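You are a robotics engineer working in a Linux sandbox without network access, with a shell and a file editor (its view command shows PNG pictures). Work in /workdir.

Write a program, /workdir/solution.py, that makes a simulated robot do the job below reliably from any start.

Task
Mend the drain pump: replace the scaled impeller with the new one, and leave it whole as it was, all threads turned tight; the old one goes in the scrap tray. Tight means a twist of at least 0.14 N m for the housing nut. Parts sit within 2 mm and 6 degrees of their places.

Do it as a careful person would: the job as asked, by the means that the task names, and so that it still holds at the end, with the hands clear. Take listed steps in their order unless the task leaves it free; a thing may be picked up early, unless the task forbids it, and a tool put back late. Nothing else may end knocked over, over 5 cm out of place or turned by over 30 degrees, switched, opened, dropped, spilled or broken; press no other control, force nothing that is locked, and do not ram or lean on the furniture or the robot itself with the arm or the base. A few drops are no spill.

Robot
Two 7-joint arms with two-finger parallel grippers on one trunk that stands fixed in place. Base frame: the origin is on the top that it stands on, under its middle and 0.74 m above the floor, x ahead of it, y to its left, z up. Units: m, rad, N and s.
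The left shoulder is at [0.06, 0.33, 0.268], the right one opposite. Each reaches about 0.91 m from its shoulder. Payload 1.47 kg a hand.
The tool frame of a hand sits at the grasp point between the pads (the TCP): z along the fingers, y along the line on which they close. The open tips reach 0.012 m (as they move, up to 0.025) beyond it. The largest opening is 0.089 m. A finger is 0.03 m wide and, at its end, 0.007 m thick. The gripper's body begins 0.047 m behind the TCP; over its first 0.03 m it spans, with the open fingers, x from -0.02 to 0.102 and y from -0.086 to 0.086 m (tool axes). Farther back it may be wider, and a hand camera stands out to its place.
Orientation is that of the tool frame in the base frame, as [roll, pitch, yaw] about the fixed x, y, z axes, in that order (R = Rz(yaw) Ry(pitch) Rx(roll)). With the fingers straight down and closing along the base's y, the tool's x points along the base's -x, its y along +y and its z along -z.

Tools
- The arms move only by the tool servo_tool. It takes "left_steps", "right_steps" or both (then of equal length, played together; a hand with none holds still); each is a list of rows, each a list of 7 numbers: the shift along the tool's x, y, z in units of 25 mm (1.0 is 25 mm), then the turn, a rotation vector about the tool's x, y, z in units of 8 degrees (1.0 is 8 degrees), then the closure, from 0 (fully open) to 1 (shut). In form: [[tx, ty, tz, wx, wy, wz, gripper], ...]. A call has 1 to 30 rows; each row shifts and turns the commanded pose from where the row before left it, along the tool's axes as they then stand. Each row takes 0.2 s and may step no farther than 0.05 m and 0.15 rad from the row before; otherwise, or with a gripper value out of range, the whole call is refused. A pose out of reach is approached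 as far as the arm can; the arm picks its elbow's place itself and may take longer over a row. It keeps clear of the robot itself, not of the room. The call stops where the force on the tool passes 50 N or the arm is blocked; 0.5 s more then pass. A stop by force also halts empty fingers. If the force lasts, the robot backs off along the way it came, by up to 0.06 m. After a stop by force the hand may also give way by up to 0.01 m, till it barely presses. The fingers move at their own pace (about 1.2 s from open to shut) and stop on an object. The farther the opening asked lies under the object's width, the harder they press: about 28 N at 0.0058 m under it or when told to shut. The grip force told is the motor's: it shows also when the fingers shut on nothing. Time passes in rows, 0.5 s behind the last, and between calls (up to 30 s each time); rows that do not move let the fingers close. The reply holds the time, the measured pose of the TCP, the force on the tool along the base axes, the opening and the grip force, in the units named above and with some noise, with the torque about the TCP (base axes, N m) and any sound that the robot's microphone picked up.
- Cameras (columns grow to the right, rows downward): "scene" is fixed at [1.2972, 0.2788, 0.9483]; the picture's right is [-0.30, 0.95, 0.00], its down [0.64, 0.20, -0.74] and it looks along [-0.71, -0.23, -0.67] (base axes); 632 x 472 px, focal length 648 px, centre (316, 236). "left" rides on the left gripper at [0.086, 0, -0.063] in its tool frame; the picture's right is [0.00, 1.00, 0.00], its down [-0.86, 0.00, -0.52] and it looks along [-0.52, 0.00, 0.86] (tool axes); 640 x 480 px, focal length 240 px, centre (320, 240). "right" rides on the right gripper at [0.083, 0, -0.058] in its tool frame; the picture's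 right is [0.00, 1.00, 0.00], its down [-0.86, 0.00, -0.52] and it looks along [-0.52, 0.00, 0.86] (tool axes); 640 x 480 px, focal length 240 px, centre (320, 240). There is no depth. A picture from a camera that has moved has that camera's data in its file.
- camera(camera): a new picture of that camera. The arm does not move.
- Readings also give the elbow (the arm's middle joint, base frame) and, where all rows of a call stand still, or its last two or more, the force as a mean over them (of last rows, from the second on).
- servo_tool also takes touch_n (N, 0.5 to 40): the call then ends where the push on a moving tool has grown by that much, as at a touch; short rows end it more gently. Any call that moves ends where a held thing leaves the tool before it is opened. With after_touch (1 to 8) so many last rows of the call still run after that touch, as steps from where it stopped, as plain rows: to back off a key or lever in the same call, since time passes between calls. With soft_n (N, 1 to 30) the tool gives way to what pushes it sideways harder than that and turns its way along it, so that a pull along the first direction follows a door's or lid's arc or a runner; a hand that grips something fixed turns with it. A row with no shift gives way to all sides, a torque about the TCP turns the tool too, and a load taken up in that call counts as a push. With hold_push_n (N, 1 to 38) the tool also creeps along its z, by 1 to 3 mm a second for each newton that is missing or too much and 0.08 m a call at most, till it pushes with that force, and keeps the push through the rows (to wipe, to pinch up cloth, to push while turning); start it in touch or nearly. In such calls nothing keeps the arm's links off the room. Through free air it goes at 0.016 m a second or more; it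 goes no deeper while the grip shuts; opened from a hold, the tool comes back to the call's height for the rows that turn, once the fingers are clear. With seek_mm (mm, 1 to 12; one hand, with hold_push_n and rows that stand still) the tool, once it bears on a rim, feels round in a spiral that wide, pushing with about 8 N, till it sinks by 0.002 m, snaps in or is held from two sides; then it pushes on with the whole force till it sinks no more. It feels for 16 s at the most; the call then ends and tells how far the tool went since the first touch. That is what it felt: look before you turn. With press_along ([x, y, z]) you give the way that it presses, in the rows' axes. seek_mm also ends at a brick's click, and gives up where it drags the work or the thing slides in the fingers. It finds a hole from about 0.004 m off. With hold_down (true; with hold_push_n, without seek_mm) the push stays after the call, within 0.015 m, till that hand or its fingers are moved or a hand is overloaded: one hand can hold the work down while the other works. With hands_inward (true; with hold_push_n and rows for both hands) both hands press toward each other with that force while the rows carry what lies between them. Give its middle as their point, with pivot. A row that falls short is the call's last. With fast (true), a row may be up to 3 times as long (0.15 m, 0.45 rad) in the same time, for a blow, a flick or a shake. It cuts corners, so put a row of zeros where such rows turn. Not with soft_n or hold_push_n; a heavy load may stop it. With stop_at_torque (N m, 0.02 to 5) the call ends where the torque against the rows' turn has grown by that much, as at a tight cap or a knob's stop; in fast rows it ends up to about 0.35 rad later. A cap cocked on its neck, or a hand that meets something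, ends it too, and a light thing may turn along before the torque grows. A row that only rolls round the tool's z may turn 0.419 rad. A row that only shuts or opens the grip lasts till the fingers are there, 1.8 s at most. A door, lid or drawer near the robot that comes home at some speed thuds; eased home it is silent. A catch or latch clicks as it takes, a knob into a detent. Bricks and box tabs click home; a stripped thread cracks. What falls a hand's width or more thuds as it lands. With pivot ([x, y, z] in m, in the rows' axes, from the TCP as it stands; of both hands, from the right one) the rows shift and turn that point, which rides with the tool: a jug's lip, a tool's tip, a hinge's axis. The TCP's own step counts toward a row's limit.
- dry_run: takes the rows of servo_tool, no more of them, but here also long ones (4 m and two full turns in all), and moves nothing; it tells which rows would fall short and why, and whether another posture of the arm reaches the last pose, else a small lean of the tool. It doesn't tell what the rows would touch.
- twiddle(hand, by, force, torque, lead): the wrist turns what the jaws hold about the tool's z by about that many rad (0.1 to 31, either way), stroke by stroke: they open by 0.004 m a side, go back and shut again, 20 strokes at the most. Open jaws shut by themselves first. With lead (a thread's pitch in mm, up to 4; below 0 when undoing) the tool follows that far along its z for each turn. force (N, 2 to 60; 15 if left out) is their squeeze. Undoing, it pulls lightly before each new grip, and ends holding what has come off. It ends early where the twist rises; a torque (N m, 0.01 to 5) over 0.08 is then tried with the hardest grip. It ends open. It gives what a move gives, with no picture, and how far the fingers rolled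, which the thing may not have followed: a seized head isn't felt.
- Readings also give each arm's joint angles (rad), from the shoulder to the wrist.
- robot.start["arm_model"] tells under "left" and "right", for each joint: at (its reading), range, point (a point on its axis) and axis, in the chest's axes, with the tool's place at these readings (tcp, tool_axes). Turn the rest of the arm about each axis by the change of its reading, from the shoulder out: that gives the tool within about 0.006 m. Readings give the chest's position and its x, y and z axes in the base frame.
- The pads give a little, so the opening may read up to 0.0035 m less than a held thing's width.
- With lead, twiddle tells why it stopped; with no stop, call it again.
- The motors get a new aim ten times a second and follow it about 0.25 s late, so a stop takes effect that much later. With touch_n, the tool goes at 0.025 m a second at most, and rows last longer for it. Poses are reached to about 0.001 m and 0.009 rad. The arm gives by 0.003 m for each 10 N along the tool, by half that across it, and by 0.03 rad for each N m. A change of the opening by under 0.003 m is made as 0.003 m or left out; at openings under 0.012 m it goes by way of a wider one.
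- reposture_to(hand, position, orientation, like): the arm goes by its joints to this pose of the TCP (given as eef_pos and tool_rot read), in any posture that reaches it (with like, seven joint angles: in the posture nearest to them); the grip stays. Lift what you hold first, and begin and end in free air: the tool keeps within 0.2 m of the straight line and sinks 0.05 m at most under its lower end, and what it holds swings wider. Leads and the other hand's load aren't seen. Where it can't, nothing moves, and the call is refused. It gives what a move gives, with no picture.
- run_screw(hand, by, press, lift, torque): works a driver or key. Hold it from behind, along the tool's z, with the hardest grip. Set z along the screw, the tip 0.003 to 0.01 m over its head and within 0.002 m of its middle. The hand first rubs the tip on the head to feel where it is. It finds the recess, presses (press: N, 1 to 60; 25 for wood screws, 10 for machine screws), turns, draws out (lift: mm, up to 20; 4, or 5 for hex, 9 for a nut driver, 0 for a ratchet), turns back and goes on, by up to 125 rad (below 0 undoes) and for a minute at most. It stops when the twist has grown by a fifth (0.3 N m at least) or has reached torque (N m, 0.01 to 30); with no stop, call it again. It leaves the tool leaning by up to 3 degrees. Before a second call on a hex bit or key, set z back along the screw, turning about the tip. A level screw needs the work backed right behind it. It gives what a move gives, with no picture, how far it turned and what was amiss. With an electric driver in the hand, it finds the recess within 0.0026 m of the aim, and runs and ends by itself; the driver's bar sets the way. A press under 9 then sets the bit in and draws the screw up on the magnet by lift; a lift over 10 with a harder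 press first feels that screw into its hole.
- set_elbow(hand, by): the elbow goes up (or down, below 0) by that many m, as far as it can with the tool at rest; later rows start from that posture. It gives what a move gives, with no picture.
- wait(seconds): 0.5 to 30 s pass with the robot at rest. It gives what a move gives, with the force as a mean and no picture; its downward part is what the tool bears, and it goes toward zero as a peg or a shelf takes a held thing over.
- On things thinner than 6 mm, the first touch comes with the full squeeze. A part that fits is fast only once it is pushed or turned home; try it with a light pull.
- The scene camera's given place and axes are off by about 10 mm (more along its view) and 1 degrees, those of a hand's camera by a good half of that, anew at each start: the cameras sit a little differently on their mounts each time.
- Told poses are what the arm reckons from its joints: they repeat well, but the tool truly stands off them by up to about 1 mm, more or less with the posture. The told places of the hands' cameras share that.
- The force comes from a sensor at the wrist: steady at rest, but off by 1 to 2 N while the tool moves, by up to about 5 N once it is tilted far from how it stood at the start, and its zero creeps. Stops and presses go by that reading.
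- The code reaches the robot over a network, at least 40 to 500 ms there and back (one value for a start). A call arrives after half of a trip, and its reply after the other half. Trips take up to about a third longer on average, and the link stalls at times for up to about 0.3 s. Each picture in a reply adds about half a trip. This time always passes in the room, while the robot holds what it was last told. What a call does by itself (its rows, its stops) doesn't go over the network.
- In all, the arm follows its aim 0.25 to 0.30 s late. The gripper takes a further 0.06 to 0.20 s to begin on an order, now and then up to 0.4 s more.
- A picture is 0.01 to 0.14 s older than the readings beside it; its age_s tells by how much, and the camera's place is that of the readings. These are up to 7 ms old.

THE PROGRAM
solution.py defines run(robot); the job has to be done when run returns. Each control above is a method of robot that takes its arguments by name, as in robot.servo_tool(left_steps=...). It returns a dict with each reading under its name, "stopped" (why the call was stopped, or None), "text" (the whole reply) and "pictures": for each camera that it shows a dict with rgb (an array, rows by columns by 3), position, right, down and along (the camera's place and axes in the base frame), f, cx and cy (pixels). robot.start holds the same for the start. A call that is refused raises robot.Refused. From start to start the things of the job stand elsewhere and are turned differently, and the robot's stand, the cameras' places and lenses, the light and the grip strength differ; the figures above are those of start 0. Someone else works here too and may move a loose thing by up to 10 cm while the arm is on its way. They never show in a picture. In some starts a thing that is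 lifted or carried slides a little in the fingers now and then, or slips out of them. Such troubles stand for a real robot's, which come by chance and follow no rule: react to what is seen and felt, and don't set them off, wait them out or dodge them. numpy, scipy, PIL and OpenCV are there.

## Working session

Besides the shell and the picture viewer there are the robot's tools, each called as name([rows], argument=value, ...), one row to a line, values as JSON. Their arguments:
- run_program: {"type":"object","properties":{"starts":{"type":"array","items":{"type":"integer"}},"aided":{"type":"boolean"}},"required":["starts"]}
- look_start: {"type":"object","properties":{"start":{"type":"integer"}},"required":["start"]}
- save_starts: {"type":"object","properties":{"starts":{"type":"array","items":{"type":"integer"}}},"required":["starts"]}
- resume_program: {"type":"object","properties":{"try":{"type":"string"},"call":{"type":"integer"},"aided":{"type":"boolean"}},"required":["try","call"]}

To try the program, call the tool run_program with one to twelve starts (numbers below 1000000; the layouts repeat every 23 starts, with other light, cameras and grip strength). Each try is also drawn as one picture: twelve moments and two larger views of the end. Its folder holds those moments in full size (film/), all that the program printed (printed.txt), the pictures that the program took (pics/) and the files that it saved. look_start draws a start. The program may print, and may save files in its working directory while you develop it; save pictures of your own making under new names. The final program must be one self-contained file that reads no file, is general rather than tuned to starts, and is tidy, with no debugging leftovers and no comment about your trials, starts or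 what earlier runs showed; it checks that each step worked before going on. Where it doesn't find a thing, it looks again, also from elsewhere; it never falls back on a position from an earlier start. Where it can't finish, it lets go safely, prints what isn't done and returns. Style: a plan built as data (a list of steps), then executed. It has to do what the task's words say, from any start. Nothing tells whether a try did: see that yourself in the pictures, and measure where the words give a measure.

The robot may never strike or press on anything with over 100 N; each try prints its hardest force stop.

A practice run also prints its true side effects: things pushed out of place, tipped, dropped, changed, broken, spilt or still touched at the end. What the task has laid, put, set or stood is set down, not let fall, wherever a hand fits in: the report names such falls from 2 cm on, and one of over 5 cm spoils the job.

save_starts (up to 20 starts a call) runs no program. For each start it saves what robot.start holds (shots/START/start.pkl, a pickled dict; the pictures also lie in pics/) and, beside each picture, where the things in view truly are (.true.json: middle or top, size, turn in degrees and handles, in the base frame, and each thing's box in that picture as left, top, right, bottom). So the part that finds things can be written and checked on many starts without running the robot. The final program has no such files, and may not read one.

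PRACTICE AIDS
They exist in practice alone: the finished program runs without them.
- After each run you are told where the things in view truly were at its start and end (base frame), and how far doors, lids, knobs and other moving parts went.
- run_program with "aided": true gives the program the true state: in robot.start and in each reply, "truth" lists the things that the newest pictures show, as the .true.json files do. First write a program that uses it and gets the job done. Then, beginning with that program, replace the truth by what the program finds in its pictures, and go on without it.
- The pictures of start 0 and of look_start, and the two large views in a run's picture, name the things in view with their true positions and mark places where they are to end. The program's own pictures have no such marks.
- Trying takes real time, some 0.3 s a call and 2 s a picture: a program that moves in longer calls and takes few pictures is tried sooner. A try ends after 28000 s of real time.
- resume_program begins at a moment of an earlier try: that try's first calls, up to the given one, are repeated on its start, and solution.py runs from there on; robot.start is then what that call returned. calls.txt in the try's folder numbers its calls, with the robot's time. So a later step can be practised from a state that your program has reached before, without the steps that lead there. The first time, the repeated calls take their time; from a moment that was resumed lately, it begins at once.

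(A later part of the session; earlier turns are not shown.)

View /workdir/scratch/m0.png

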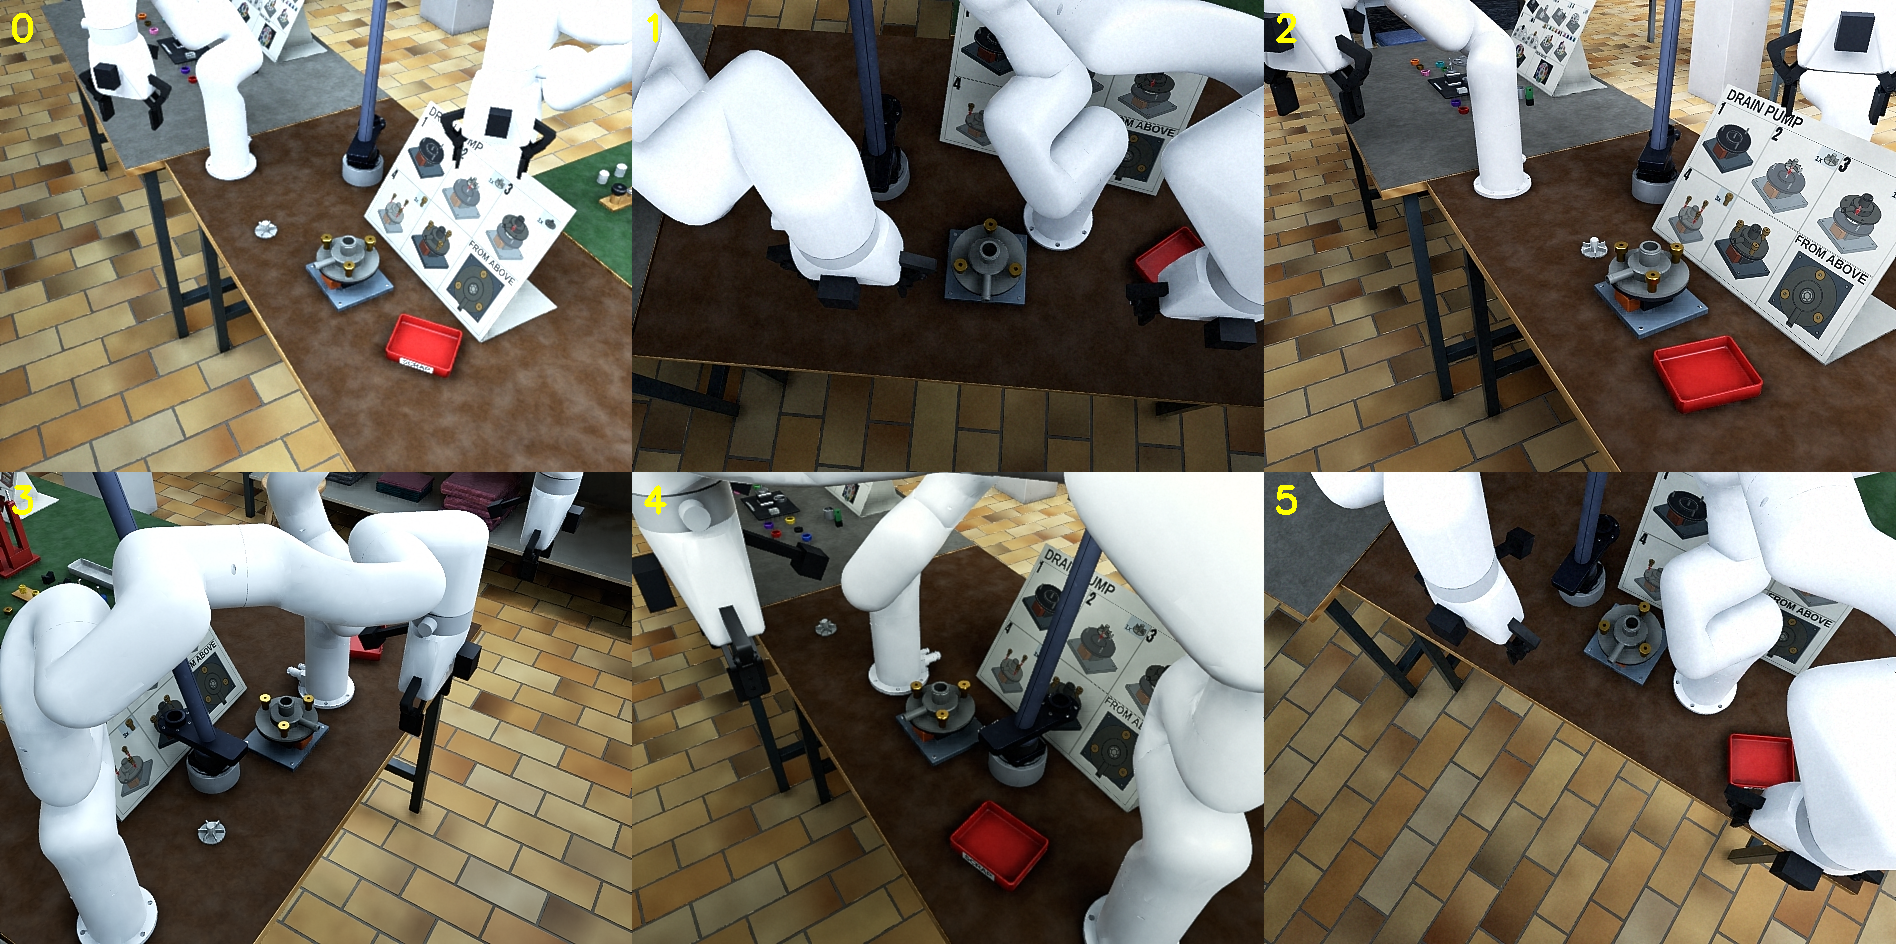

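View /workdir/scratch/m1.png

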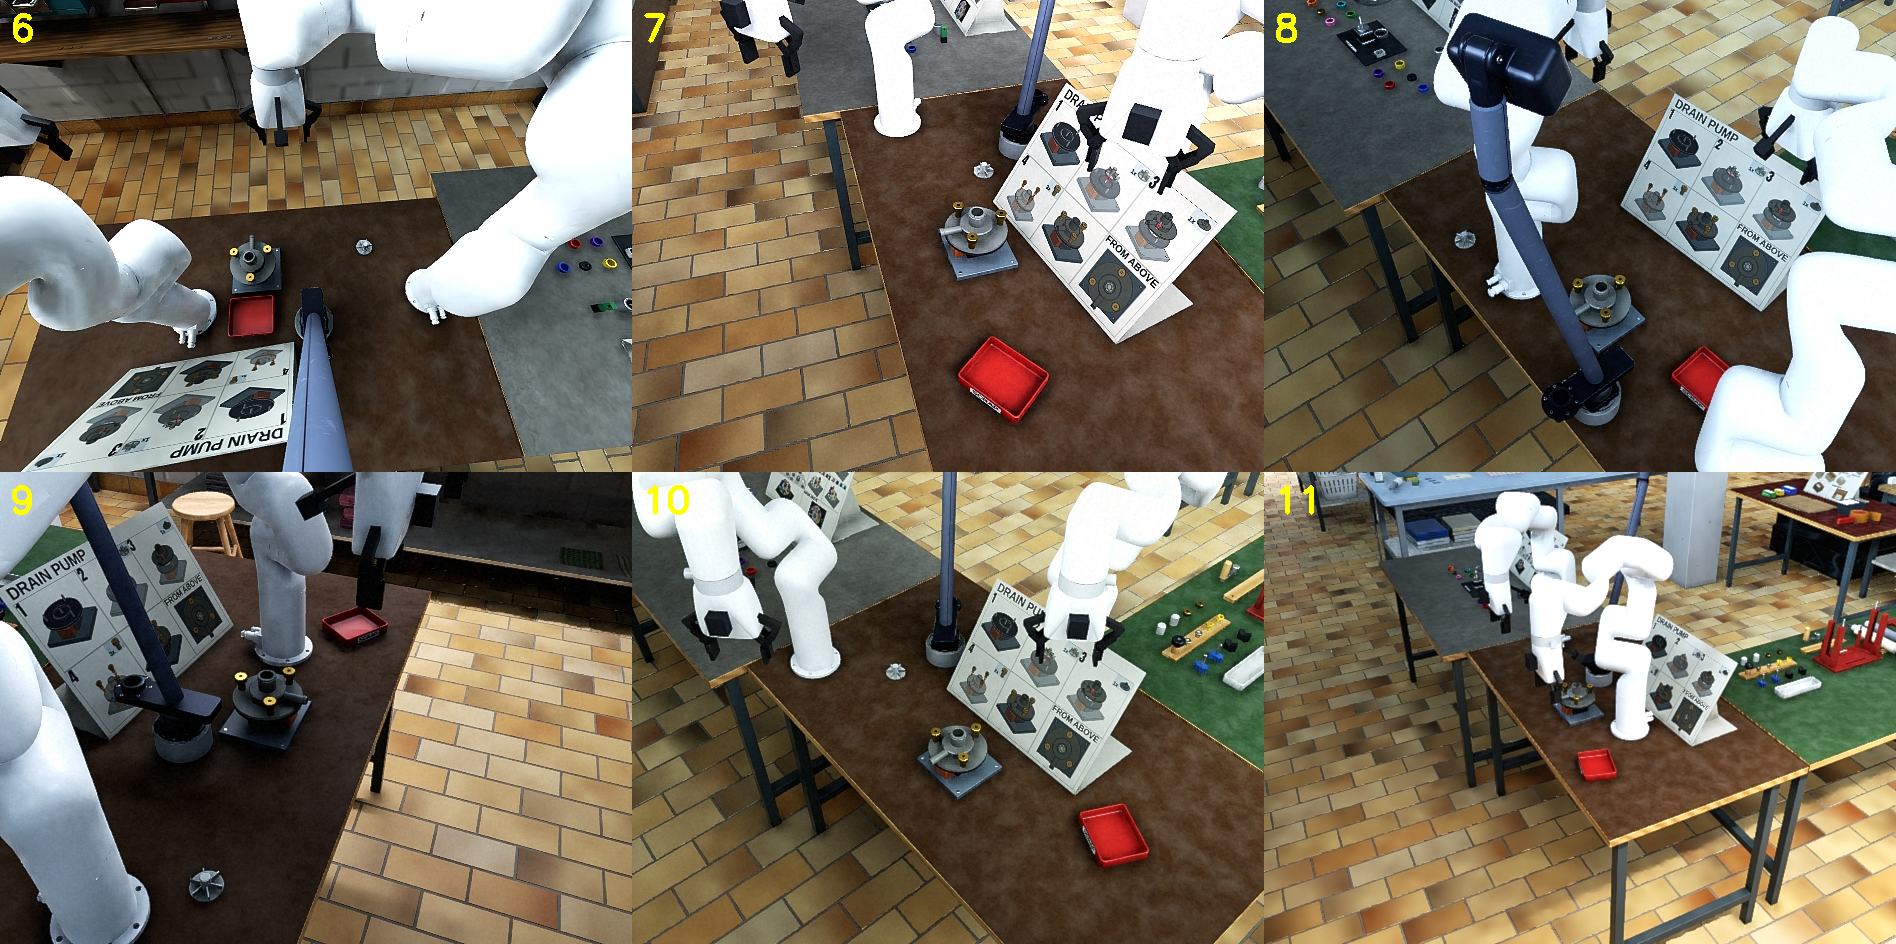

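View /workdir/scratch/m2.png

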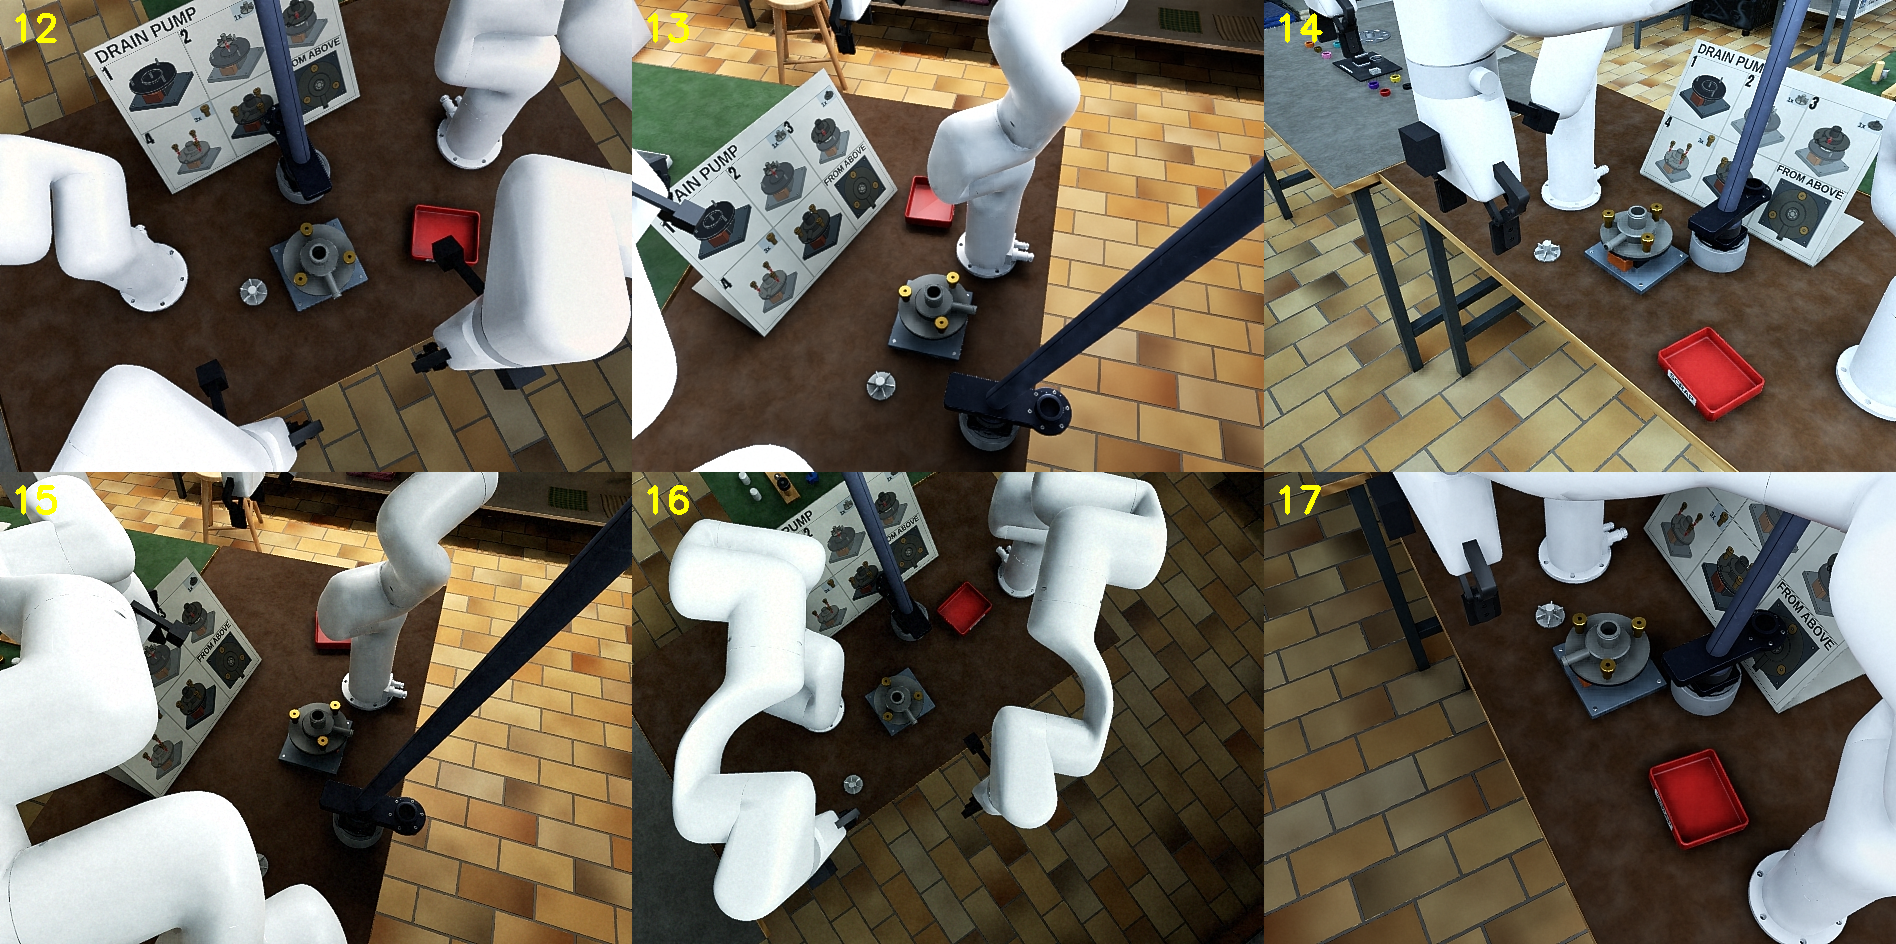

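View /workdir/scratch/m3.png

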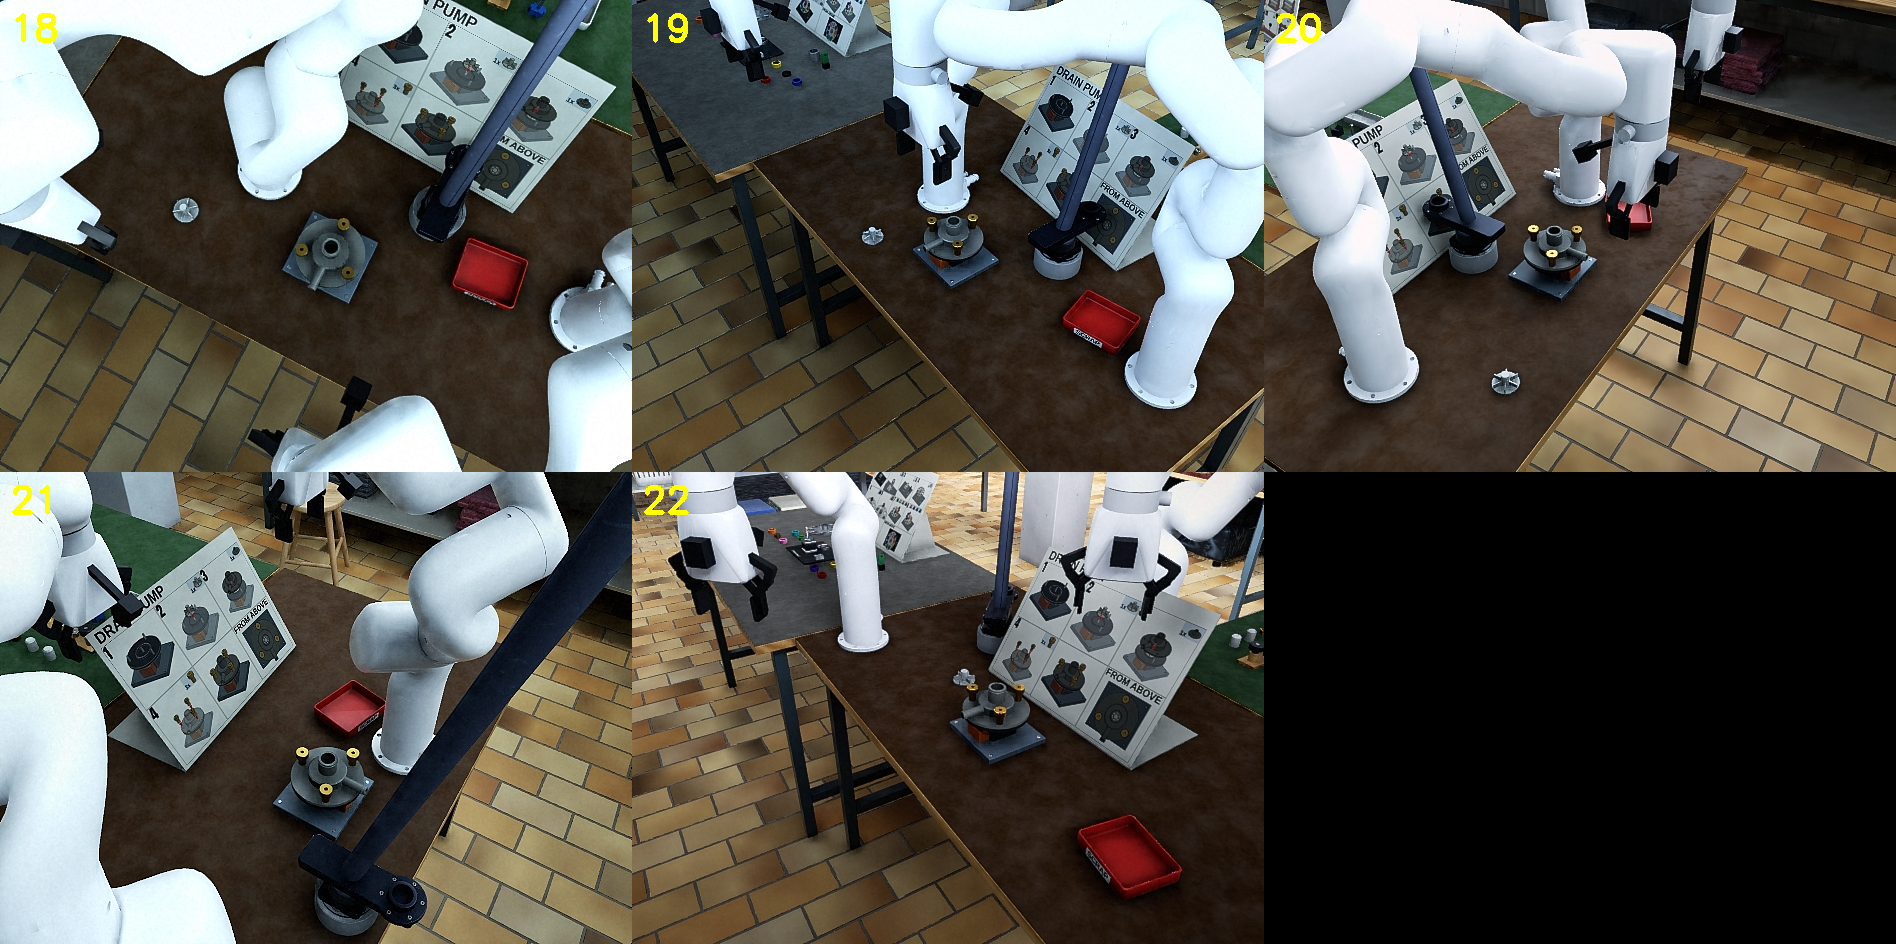

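```bash
cd /workdir; cat > scratch/crop.py <<'E'
import sys,cv2,numpy as np
# crop.py out scale file x0 y0 x1 y1 [file x0 ...]
out=sys.argv[1]; sc=float(sys.argv[2]); a=sys.argv[3:]
ims=[]
while a:
    f=a[0]; x0,y0,x1,y1=map(int,a[1:5]); a=a[5:]
    im=cv2.imread(f)[y0:y1,x0:x1]
    ims.append(cv2.resize(im,None,fx=sc,fy=sc,interpolation=cv2.INTER_CUBIC))
H=max(i.shape[0] for i in ims)
cv2.imwrite(out,np.hstack([np.pad(i,((0,H-i.shape[0]),(0,4),(0,0))) for i in ims]))
E
python3 scratch/crop.py scratch/c.png 4 shots/2/pics/000_scene.png 300 80 632 420; python3 scratch/crop.py scratch/c2.png 2 shots/2/pics/000_left.png 0 0 640 480
```

```text
(no output)
```

View /workdir/scratch/c.png

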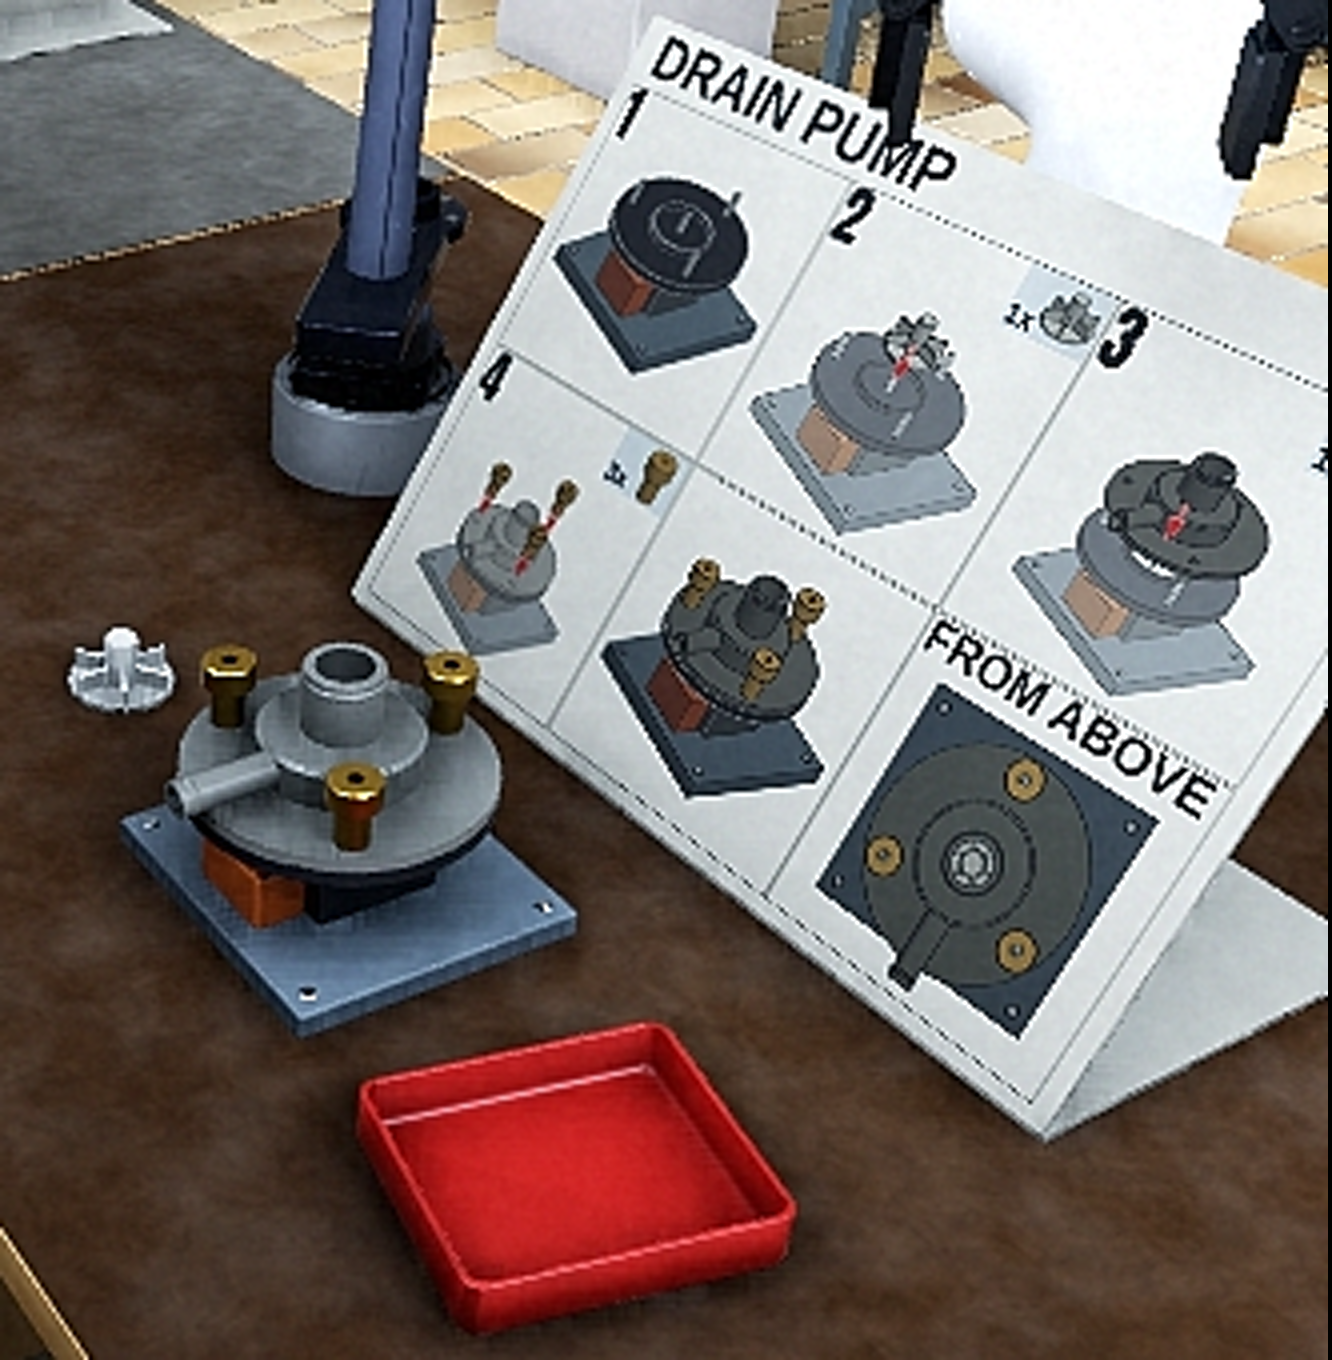

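```bash
cd /workdir; cat > devlib.py <<'E'
import numpy as np, pickle, cv2
from scipy.spatial.transform import Rotation as Rot
np.set_printoptions(precision=4,suppress=True,linewidth=200)
def rpy(r): return Rot.from_euler('xyz',r).as_matrix()
def down(yaw,tilt=0.):
    return Rot.from_euler('z',yaw).as_matrix()@Rot.from_euler('y',tilt).as_matrix()@np.diag([-1.,1,-1])
class Dev:
    def __init__(s,robot):
        s.r=robot; s.last=robot.start; s.grip={'left':0.,'right':0.}; s.n=0; s.log=[]
    def call(s,name,show=False,**k):
        o=getattr(s.r,name)(**k)
        if 'left_eef_pos' in o: s.last=o
        s.log.append((name,k,{a:b for a,b in o.items() if a!='pictures'}))
        if show: print('>>',name,{a:b for a,b in k.items() if 'steps' not in a},'\n',o['text'],'\npics',list(o.get('pictures',{})))
        return o
    def pose(s,h): return np.array(s.last[h+'_eef_pos']),rpy(s.last[h+'_tool_rot'])
    def rows(s,p0,R0,p1,R1,g,step=0.03,ang=0.14,n=None):
        rv=Rot.from_matrix(R0.T@R1).as_rotvec(); d=np.array(p1)-p0
        if n is None: n=max(1,int(np.ceil(max(np.linalg.norm(d)/step,np.linalg.norm(rv)/ang))))
        out=[];R=R0
        for i in range(n):
            out.append([*map(float,R.T@d/n/0.025),*map(float,np.degrees(rv/n)/8),float(g)])
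            R=R@Rot.from_rotvec(rv/n).as_matrix()
        return out
    def go(s,h,p,R=None,g=None,step=0.03,show=False,**k):
        p0,R0=s.pose(h)
        if R is None: R=R0
        if g is not None: s.grip[h]=g
        rows=s.rows(p0,R0,p,R,s.grip[h],step)
        for i in range(0,len(rows),30):
            o=s.call('servo_tool',show,**{h+'_steps':rows[i:i+30]},**k)
            if o['stopped']: break
        s.st(h,'go %s'%np.round(p,4),o)
        return o
    def st(s,h,tag,o=None):
        o=o or s.last
        print(tag,'| t',o['time_s'],'p',o[h+'_eef_pos'],'r',o[h+'_tool_rot'],'F',o[h+'_contact_force'],'T',o[h+'_torque'],'w',o[h+'_gripper_width'],o[h+'_finger_force'],'q',o[h+'_joint angles'],o['stopped'] or '')
    def close(s,h,g):
        s.grip[h]=g
        o=s.call('servo_tool',**{h+'_steps':[[0,0,0,0,0,0,g]]}); s.st(h,'grip %.3f'%g,o); return o
    def pic(s,cam,name):
        o=s.call('camera',camera=cam)
        p=o['pictures'][cam]
        pickle.dump({'pic':p,'state':{a:b for a,b in s.last.items() if a!='pictures'},'truth':o.get('truth')},open(f'{name}.pkl','wb'))
        cv2.imwrite(f'{name}.png',p['rgb'][:,:,::-1])
        return o
E
cat > solution.py <<'E'
import sys; sys.path.insert(0,'/workdir')
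from devlib import *
def run(robot):
    d=Dev(robot); h='right'
    print(robot.start.keys()); print(robot.start.get('truth'))
    import os; print(os.getcwd())
    p,R=d.pose(h)
    o=d.call('dry_run',True,right_steps=d.rows(p,R,[0.37,0.06,0.2],down(0.5),0,n=1)); print(o.keys())
    o=d.call('dry_run',True,right_steps=d.rows(p,R,[0.0,0.0,0.2],down(0.5),0,n=5))
    o=d.call('dry_run',True,right_steps=d.rows(p,R,[0.1,-0.3,0.1],down(0.5),0,n=5))
    o=d.go(h,[0.37,0.06,0.2],down(0.8),show=True)
    o=d.pic(h,'a0'); print(o.keys(),o['text'],o.get('truth'))
    d.go(h,[0.37,0.06,0.15],down(0.8)); d.pic(h,'a1'); d.pic('scene','s1')
    d.go(h,[0.37,0.06,0.15],down(0.0)); d.pic(h,'a2'); d.pic('scene','s2')
    d.go(h,[0.275,-0.155,0.15],down(0.0))
    d.go(h,[0.275,-0.155,0.06],down(0.0)); d.pic(h,'a3')
    d.go(h,[0.30,-0.155,0.04],down(0.0)); d.pic(h,'a4')
    for g in (0.2,0.4,0.5,0.6,0.7,0.8,0.9,1.0): d.close(h,g)
    d.pic(h,'a5')
E
```

```text
(no output)
```

run_program(starts=[0], aided=true)

```text
start 0: the program ran to its end; ended at 23 s after 25 calls; force stops 0; side effects: none; picture: runs/003_start0/film.png
truly, at the start (base frame, m): new impeller middle [0.275, -0.155, 0.013], turned -63.0 degrees; pump housing middle [0.375, 0.056, 0.085], turned 45.0 degrees; housing nut middle [0.335, 0.096, 0.08], turned 45.0 degrees; housing nut middle [0.356, 0.011, 0.08], turned 45.0 degrees; housing nut middle [0.42, 0.075, 0.08], turned 45.0 degrees; scrap tray top [0.505, 0.244, 0.004], turned 84.0 degrees; leaflet middle [0.243, 0.262, 0.133], turned 45.0 degrees; scrap tray middle [0.505, 0.244, 0.013], turned 84.0 degrees
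truly, at the end (base frame, m): new impeller middle [0.275, -0.155, 0.013], turned -63.0 degrees; pump housing middle [0.375, 0.056, 0.085], turned 45.0 degrees; housing nut middle [0.335, 0.096, 0.08], turned 45.0 degrees; housing nut middle [0.356, 0.011, 0.08], turned 45.0 degrees; housing nut middle [0.42, 0.075, 0.08], turned 45.0 degrees; scrap tray top [0.505, 0.244, 0.004], turned 84.0 degrees; leaflet middle [0.243, 0.262, 0.133], turned 45.0 degrees; scrap tray middle [0.505, 0.244, 0.013], turned 84.0 degrees
.12, 0.1, 0.025], 'yaw': 84.0, 'tilt': 0, 'foot_top_z': [0.0, 0.025]}]
go [0.37 0.06 0.15] | t 5.3 p [0.3701, 0.061, 0.1511] r [-3.141, 0.004, -2.344] F [0.1, -0.1, 0.0] T [0.01, 0.02, 0.0] w 0.0888 0.0 q [1.049, 0.182, -0.155, 2.051, 0.035, 0.908, -3.065] 
go [0.37 0.06 0.15] | t 7.4 p [0.3692, 0.0595, 0.1493] r [-3.138, -0.004, -3.137] F [0.1, -0.2, 0.3] T [0.03, 0.03, -0.01] w 0.0888 0.0 q [1.084, 0.187, -0.192, 2.051, 0.047, 0.913, -2.281] 
go [ 0.275 -0.155  0.15 ] | t 10.0 p [0.2753, -0.1551, 0.1501] r [3.14, 0.0, 3.138] F [-0.1, 0.3, 0.3] T [-0.05, 0.0, -0.02] w 0.0888 0.0 q [0.913, -0.604, -0.237, 2.803, -0.164, 0.935, -2.323] 
go [ 0.275 -0.155  0.06 ] | t 11.6 p [0.2748, -0.1553, 0.0599] r [-3.138, -0.005, -3.136] F [0.1, -0.1, 0.0] T [0.01, 0.03, -0.02] w 0.0888 0.1 q [0.93, -0.314, -0.288, 2.913, -0.169, 0.545, -2.346] 
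go [ 0.3   -0.155  0.04 ] | t 12.7 p [0.3007, -0.1548, 0.04] r [3.142, 0.002, 3.138] F [-0.1, 0.1, 0.3] T [-0.02, -0.02, 0.0] w 0.0888 0.0 q [0.937, -0.159, -0.337, 2.861, -0.129, 0.431, -2.417] 
grip 0.200 | t 14.0 p [0.3004, -0.1549, 0.04] r [3.142, 0.004, 3.138] F [-0.1, 0.1, 0.0] T [-0.03, -0.02, 0.0] w 0.0707 0.0 q [0.937, -0.159, -0.337, 2.862, -0.131, 0.429, -2.416] 
grip 0.400 | t 15.7 p [0.3004, -0.1549, 0.0399] r [3.142, 0.004, 3.138] F [-0.2, 0.1, 0.3] T [-0.02, -0.03, -0.01] w 0.0529 0.0 q [0.937, -0.159, -0.337, 2.862, -0.131, 0.429, -2.416] 
grip 0.500 | t 16.6 p [0.3004, -0.1549, 0.0399] r [3.142, 0.004, 3.138] F [0.0, 0.1, 0.3] T [-0.03, 0.0, 0.0] w 0.0448 0.1 q [0.937, -0.159, -0.337, 2.862, -0.131, 0.429, -2.416] 
grip 0.600 | t 17.6 p [0.3004, -0.1549, 0.0398] r [3.142, 0.004, 3.138] F [0.1, 0.1, 0.1] T [-0.02, 0.02, -0.01] w 0.0359 0.0 q [0.937, -0.159, -0.337, 2.862, -0.131, 0.429, -2.416] 
grip 0.700 | t 18.9 p [0.3003, -0.1551, 0.0405] r [3.142, 0.004, 3.138] F [0.1, 0.0, 0.0] T [-0.02, 0.01, -0.01] w 0.0266 0.0 q [0.935, -0.162, -0.335, 2.862, -0.133, 0.433, -2.414] 
grip 0.800 | t 20.1 p [0.3003, -0.1551, 0.0405] r [3.142, 0.004, 3.138] F [0.0, 0.1, 0.1] T [-0.03, -0.01, -0.01] w 0.0181 0.0 q [0.935, -0.162, -0.335, 2.862, -0.133, 0.433, -2.414] 
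grip 0.900 | t 21.2 p [0.3003, -0.1551, 0.0404] r [3.142, 0.004, 3.138] F [0.0, 0.0, 0.0] T [-0.02, -0.01, -0.01] w 0.0081 0.2 q [0.935, -0.162, -0.335, 2.862, -0.133, 0.433, -2.414] 
grip 1.000 | t 22.4 p [0.3003, -0.1551, 0.0404] r [3.142, 0.004, 3.138] F [0.1, 0.0, 0.0] T [-0.01, 0.0, -0.01] w 0.0 22.7 q [0.935, -0.162, -0.335, 2.862, -0.133, 0.433, -2.414]
```

```bash
cd /workdir; ls -R runs/003_start0 | head -60; cut -c1-600 runs/003_start0/printed.txt | head -70; cat runs/003_start0/calls.txt | cut -c1-200 | head
```

```text
runs/003_start0:
a0.pkl
a0.png
a1.pkl
a1.png
a2.pkl
a2.png
a3.pkl
a3.png
a4.pkl
a4.png
a5.pkl
a5.png
calls.txt
film
film.png
pics
printed.txt
s1.pkl
s1.png
s2.pkl
s2.png
solution.py

runs/003_start0/film:
00_0s.png
01_5s.png
02_5s.png
03_6s.png
04_6s.png
05_8s.png
06_8s.png
07_13s.png
08_13s.png
09_19s.png
10_19s.png
11_23s.png

runs/003_start0/pics:
000_left.json
000_left.png
000_right.json
000_right.png
000_scene.json
000_scene.png
005_right.json
005_right.png
008_right.json
008_right.png
009_scene.json
009_scene.png
011_right.json
011_right.png
012_scene.json
012_scene.png
015_right.json
015_right.png
018_right.json
018_right.png
028_right.json
dict_keys(['stopped', 'text', 'time_s', 'left_eef_pos', 'left_tool_rot', 'left_contact_force', 'left_torque', 'left_gripper_width', 'left_finger_force', 'left_joint angles', 'left_elbow', 'right_eef_pos', 'right_tool_rot', 'right_contact_force', 'right_torque', 'right_gripper_width', 'right_finger_force', 'right_joint angles', 'right_elbow', 'chest position', 'chest axes', 'truth', 'pictures', 'arm_model'])
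[{'name': 'new impeller', 'centre': [0.275, -0.155, 0.013], 'size': [0.048, 0.048, 0.026], 'yaw': -63.0, 'tilt': 0, 'foot_top_z': [0.0, 0.026]}, {'name': 'pump housing', 'centre': [0.375, 0.056, 0.085], 'size': [0.126, 0.138, 0.05], 'yaw': 45.0, 'tilt': 0, 'foot_top_z': [0.06, 0.11]}, {'name': 'housing nut', 'centre': [0.335, 0.096, 0.08], 'size': [0.022, 0.022, 0.029], 'yaw': 45.0, 'tilt': 0, 'foot_top_z': [0.065, 0.094]}, {'name': 'housing nut', 'centre': [0.356, 0.011, 0.08], 'size': [0.022, 0.022, 0.029], 'yaw': 45.0, 'tilt': 0, 'foot_top_z': [0.065, 0.094]}, {'name': 'housing nut', 'centr
/workdir/runs/003_start0
>> dry_run {} 
 every row is in reach 
pics []
dict_keys(['stopped', 'text', 'every row is in reach', 'truth', 'pictures'])
>> dry_run {} 
 right hand would fall short: row 5 (row 5: the arm would meet the robot's body; short by 0.03 m and 0.017 rad; no clear posture reaches the last pose from here; it does with the tool turned by [0.14, 0.506, 0.0] rad about the base axes) 
pics []
>> dry_run {} 
 right hand would fall short: row 3, 4, 5 (row 3: the arm would meet the robot's body; short by 0.008 m and 0.017 rad; no clear posture reaches the last pose from here) 
pics []
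>> servo_tool {} 
 time_s: 4.1
left_eef_pos: [0.4092, 0.292, 0.3677]
left_tool_rot: [3.141, 0.0, 3.142]
left_contact_force: [0.2, -0.1, 0.1]
left_torque: [0.01, 0.02, 0.0]
left_gripper_width: 0.0888
left_finger_force: 0.0
left_joint angles: [1.527, -0.876, -0.838, 1.995, -0.623, 1.778, -2.379]
left_elbow: [0.0899, 0.5339, 0.482]
right_eef_pos: [0.3699, 0.0595, 0.1996]
right_tool_rot: [-3.14, 0.002, -2.344]
right_contact_force: [0.0, -0.2, -0.2]
right_torque: [0.02, 0.0, -0.01]
right_gripper_width: 0.0888
right_finger_force: 0.1
right_joint angles: [1.059, 0.12, -0.166, 1.983, 0.021, 1.04, -3.056]
right_elbow: [0.1098, -0.2591, 0.5529]
right joints allow a turn about the tool's z of: [6.109, 0.0]
chest position: [-0.0003, -0.0, 0.268]
chest axes: [[1.0, 0.0, 0.0], [0.0, 1.0, 0.0], [0.0, 0.0, 1.0]] 
pics []
go [0.37 0.06 0.2 ] | t 4.1 p [0.3699, 0.0595, 0.1996] r [-3.14, 0.002, -2.344] F [0.0, -0.2, -0.2] T [0.02, 0.0, -0.01] w 0.0888 0.1 q [1.059, 0.12, -0.166, 1.983, 0.021, 1.04, -3.056] 
dict_keys(['stopped', 'text', 'taken', 'truth', 'pictures']) taken [{'name': 'new impeller', 'centre': [0.275, -0.155, 0.013], 'size': [0.048, 0.048, 0.026], 'yaw': -63.0, 'tilt': 0, 'foot_top_z': [0.0, 0.026]}, {'name': 'pump housing', 'centre': [0.375, 0.056, 0.085], 'size': [0.126, 0.138, 0.05], 'yaw': 45.0, 'tilt': 0, 'foot_top_z': [0.06, 0.11]}, {'name': 'housing nut', 'centre': [0.335, 0.096, 0.08], 'size': [0.022, 0.022, 0.029], 'yaw': 45.0, 'tilt': 0, 'foot_top_z': [0.065, 0.094]}, {'name': 'housing nut', 'centre': [0.356, 0.011, 0.08], 'size': [0.022, 0.022, 0.029], 'yaw': 45.0, 'tilt
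go [0.37 0.06 0.15] | t 5.3 p [0.3701, 0.061, 0.1511] r [-3.141, 0.004, -2.344] F [0.1, -0.1, 0.0] T [0.01, 0.02, 0.0] w 0.0888 0.0 q [1.049, 0.182, -0.155, 2.051, 0.035, 0.908, -3.065] 
go [0.37 0.06 0.15] | t 7.4 p [0.3692, 0.0595, 0.1493] r [-3.138, -0.004, -3.137] F [0.1, -0.2, 0.3] T [0.03, 0.03, -0.01] w 0.0888 0.0 q [1.084, 0.187, -0.192, 2.051, 0.047, 0.913, -2.281] 
go [ 0.275 -0.155  0.15 ] | t 10.0 p [0.2753, -0.1551, 0.1501] r [3.14, 0.0, 3.138] F [-0.1, 0.3, 0.3] T [-0.05, 0.0, -0.02] w 0.0888 0.0 q [0.913, -0.604, -0.237, 2.803, -0.164, 0.935, -2.323] 
go [ 0.275 -0.155  0.06 ] | t 11.6 p [0.2748, -0.1553, 0.0599] r [-3.138, -0.005, -3.136] F [0.1, -0.1, 0.0] T [0.01, 0.03, -0.02] w 0.0888 0.1 q [0.93, -0.314, -0.288, 2.913, -0.169, 0.545, -2.346] 
go [ 0.3   -0.155  0.04 ] | t 12.7 p [0.3007, -0.1548, 0.04] r [3.142, 0.002, 3.138] F [-0.1, 0.1, 0.3] T [-0.02, -0.02, 0.0] w 0.0888 0.0 q [0.937, -0.159, -0.337, 2.861, -0.129, 0.431, -2.417] 
grip 0.200 | t 14.0 p [0.3004, -0.1549, 0.04] r [3.142, 0.004, 3.138] F [-0.1, 0.1, 0.0] T [-0.03, -0.02, 0.0] w 0.0707 0.0 q [0.937, -0.159, -0.337, 2.862, -0.131, 0.429, -2.416] 
grip 0.400 | t 15.7 p [0.3004, -0.1549, 0.0399] r [3.142, 0.004, 3.138] F [-0.2, 0.1, 0.3] T [-0.02, -0.03, -0.01] w 0.0529 0.0 q [0.937, -0.159, -0.337, 2.862, -0.131, 0.429, -2.416] 
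grip 0.500 | t 16.6 p [0.3004, -0.1549, 0.0399] r [3.142, 0.004, 3.138] F [0.0, 0.1, 0.3] T [-0.03, 0.0, 0.0] w 0.0448 0.1 q [0.937, -0.159, -0.337, 2.862, -0.131, 0.429, -2.416] 
grip 0.600 | t 17.6 p [0.3004, -0.1549, 0.0398] r [3.142, 0.004, 3.138] F [0.1, 0.1, 0.1] T [-0.02, 0.02, -0.01] w 0.0359 0.0 q [0.937, -0.159, -0.337, 2.862, -0.131, 0.429, -2.416] 
grip 0.700 | t 18.9 p [0.3003, -0.1551, 0.0405] r [3.142, 0.004, 3.138] F [0.1, 0.0, 0.0] T [-0.02, 0.01, -0.01] w 0.0266 0.0 q [0.935, -0.162, -0.335, 2.862, -0.133, 0.433, -2.414] 
grip 0.800 | t 20.1 p [0.3003, -0.1551, 0.0405] r [3.142, 0.004, 3.138] F [0.0, 0.1, 0.1] T [-0.03, -0.01, -0.01] w 0.0181 0.0 q [0.935, -0.162, -0.335, 2.862, -0.133, 0.433, -2.414] 
grip 0.900 | t 21.2 p [0.3003, -0.1551, 0.0404] r [3.142, 0.004, 3.138] F [0.0, 0.0, 0.0] T [-0.02, -0.01, -0.01] w 0.0081 0.2 q [0.935, -0.162, -0.335, 2.862, -0.133, 0.433, -2.414] 
grip 1.000 | t 22.4 p [0.3003, -0.1551, 0.0404] r [3.142, 0.004, 3.138] F [0.1, 0.0, 0.0] T [-0.01, 0.0, -0.01] w 0.0 22.7 q [0.935, -0.162, -0.335, 2.862, -0.133, 0.433, -2.414] 
1 0.1 s dry_run
2 0.2 s dry_run
3 0.2 s dry_run
4 4.1 s servo_tool
5 4.2 s camera
6 5.3 s servo_tool
7 5.4 s camera
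8 5.5 s camera
9 7.4 s servo_tool
10 7.4 s camera
```

```bash
cd /workdir; cat > scratch/grid.py <<'E'
import sys,cv2,numpy as np,os
# grid.py out ncol scale files...
out=sys.argv[1]; nc=int(sys.argv[2]); sc=float(sys.argv[3])
ims=[]
for f in sys.argv[4:]:
    box=None
    if '@' in f: f,b=f.split('@'); box=list(map(int,b.split(',')))
    im=cv2.imread(f)
    if box: im=im[box[1]:box[3],box[0]:box[2]]
    im=cv2.resize(im,None,fx=sc,fy=sc,interpolation=cv2.INTER_CUBIC if sc>1 else cv2.INTER_AREA)
    cv2.putText(im,os.path.basename(f)[:-4],(4,16),0,0.5,(0,255,255),1); ims.append(im)
H=max(i.shape[0] for i in ims);W=max(i.shape[1] for i in ims)
ims=[np.pad(i,((0,H-i.shape[0]),(0,W-i.shape[1]),(0,0))) for i in ims]
while len(ims)%nc: ims.append(ims[0]*0)
cv2.imwrite(out,np.vstack([np.hstack(ims[i:i+nc]) for i in range(0,len(ims),nc)]))
E
cd runs/003_start0; python3 ../../scratch/grid.py ../../scratch/c.png 3 1 a0.png a1.png s1.png a3.png a4.png a5.png
```

```text
(no output)
```

View /workdir/scratch/c.png

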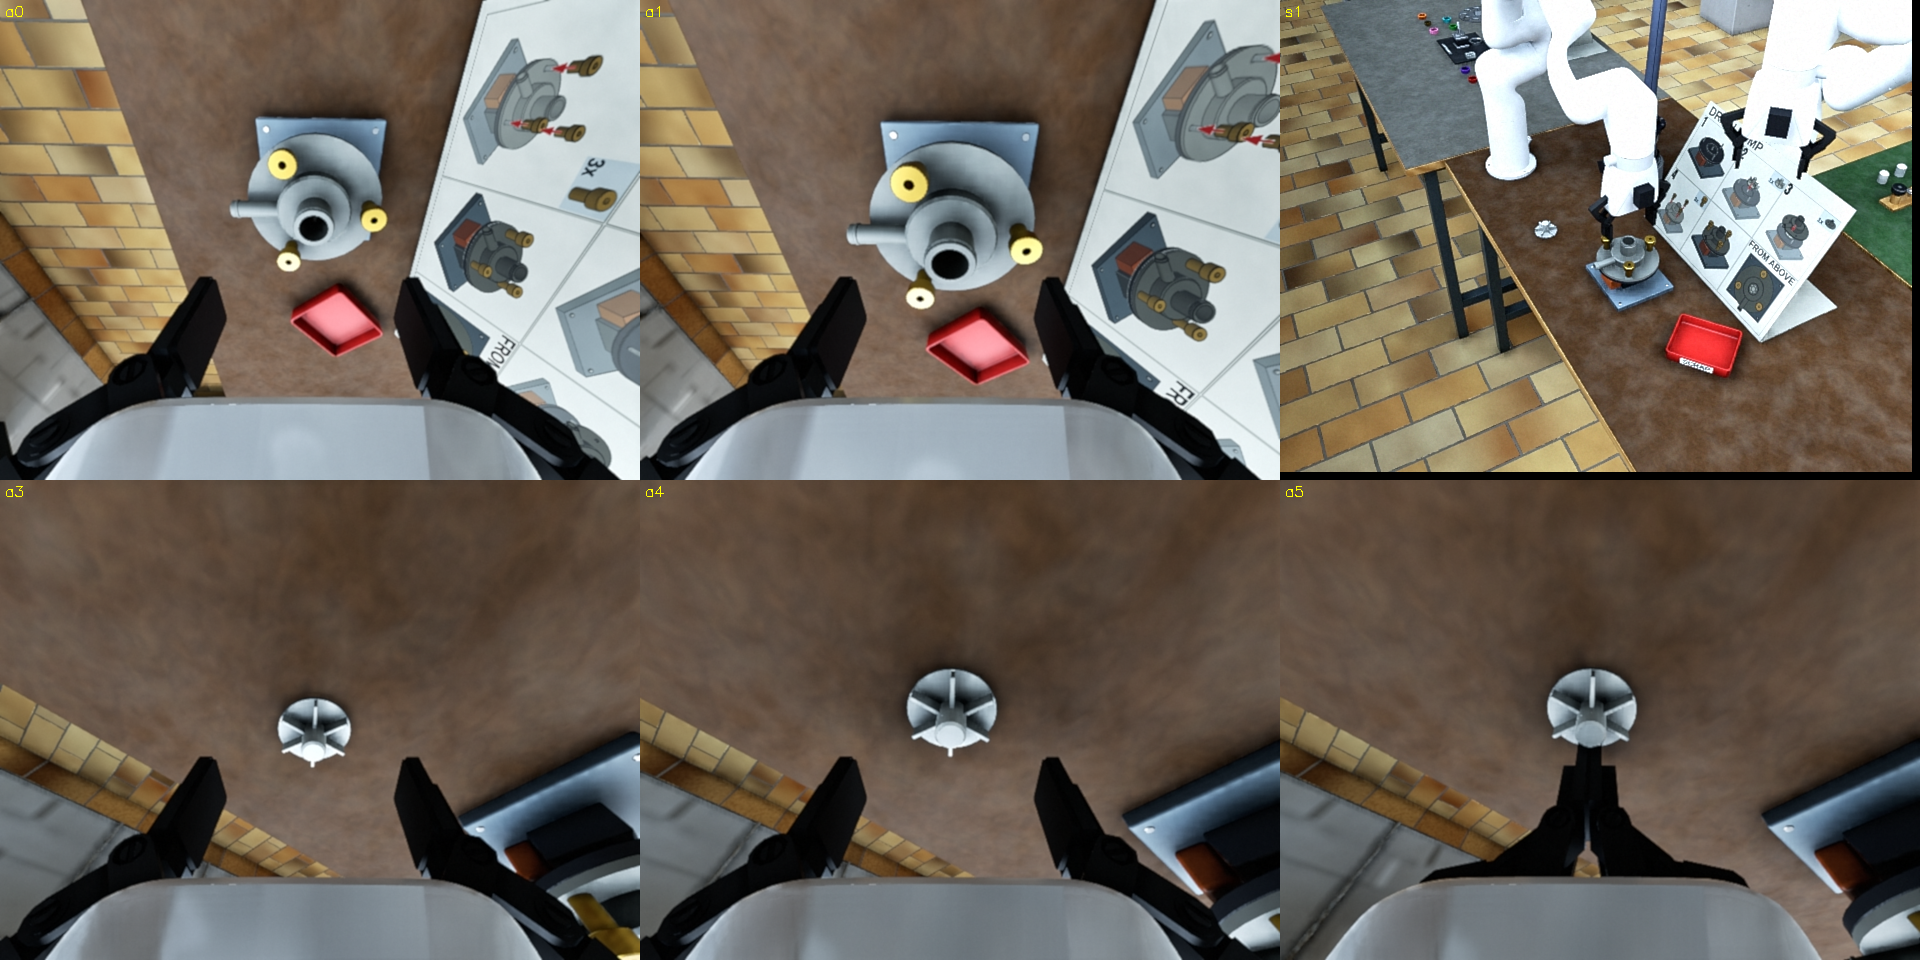

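```bash
cd /workdir; cat > solution.py <<'E'
import sys; sys.path.insert(0,'/workdir')
from devlib import *
def run(robot):
    d=Dev(robot); h='right'
    c=np.array([0.3707,0.0603,0])
    k=0
    for yaw,z in ((0.7,0.2),(0.7,0.145),(0,0.145),(-0.8,0.145),(-1.6,0.145),(-1.6,0.2),(-2.4,0.145),(-3.1,0.145)):
        d.go(h,c+[0,0,z],down(yaw)); d.call('wait',seconds=0.5); d.pic(h,f'c{k}'); k+=1
    d.go(h,c+[0,0,0.2],down(-1.5)); d.go(h,c+[0,0,0.2],down(0))
    # side view
    d.go(h,[0.37,-0.1,0.2],down(0)); 
    d.go(h,[0.37,-0.1,0.2],down(-1.57)); d.pic('scene','s0')
    d.go(h,[0.37,-0.06,0.2],down(0.6)); 
    d.go(h,[0.34,-0.06,0.1],down(0.6,-0.5)); d.call('wait',seconds=0.5); d.pic(h,'d0')
    d.go(h,[0.30,-0.04,0.06],down(0.6,-0.5)); d.call('wait',seconds=0.5); d.pic(h,'d1')
    d.go(h,[0.30,-0.04,0.2],down(0.0))
    n=np.array([0.356,0.011,0])
    yaw=np.arctan2(n[1]-c[1],n[0]-c[0]); print(yaw)
    d.go(h,n+[0,0,0.16],down(yaw),g=0.6)
    d.go(h,n+[0,0,0.111],down(yaw),touch_n=5,show=True); d.pic(h,'e0')
    d.close(h,1.0); d.pic(h,'e1')
    o=d.call('twiddle',True,hand=h,by=-6,force=30,lead=-1.0); d.pic(h,'e2'); print(o.keys())
    o=d.call('twiddle',True,hand=h,by=-31,force=30,lead=-1.0); d.pic(h,'e3')
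    print([t for t in d.pic('scene','s1')['truth'] if 'nut' in t['name']])
E
```

```text
(no output)
```

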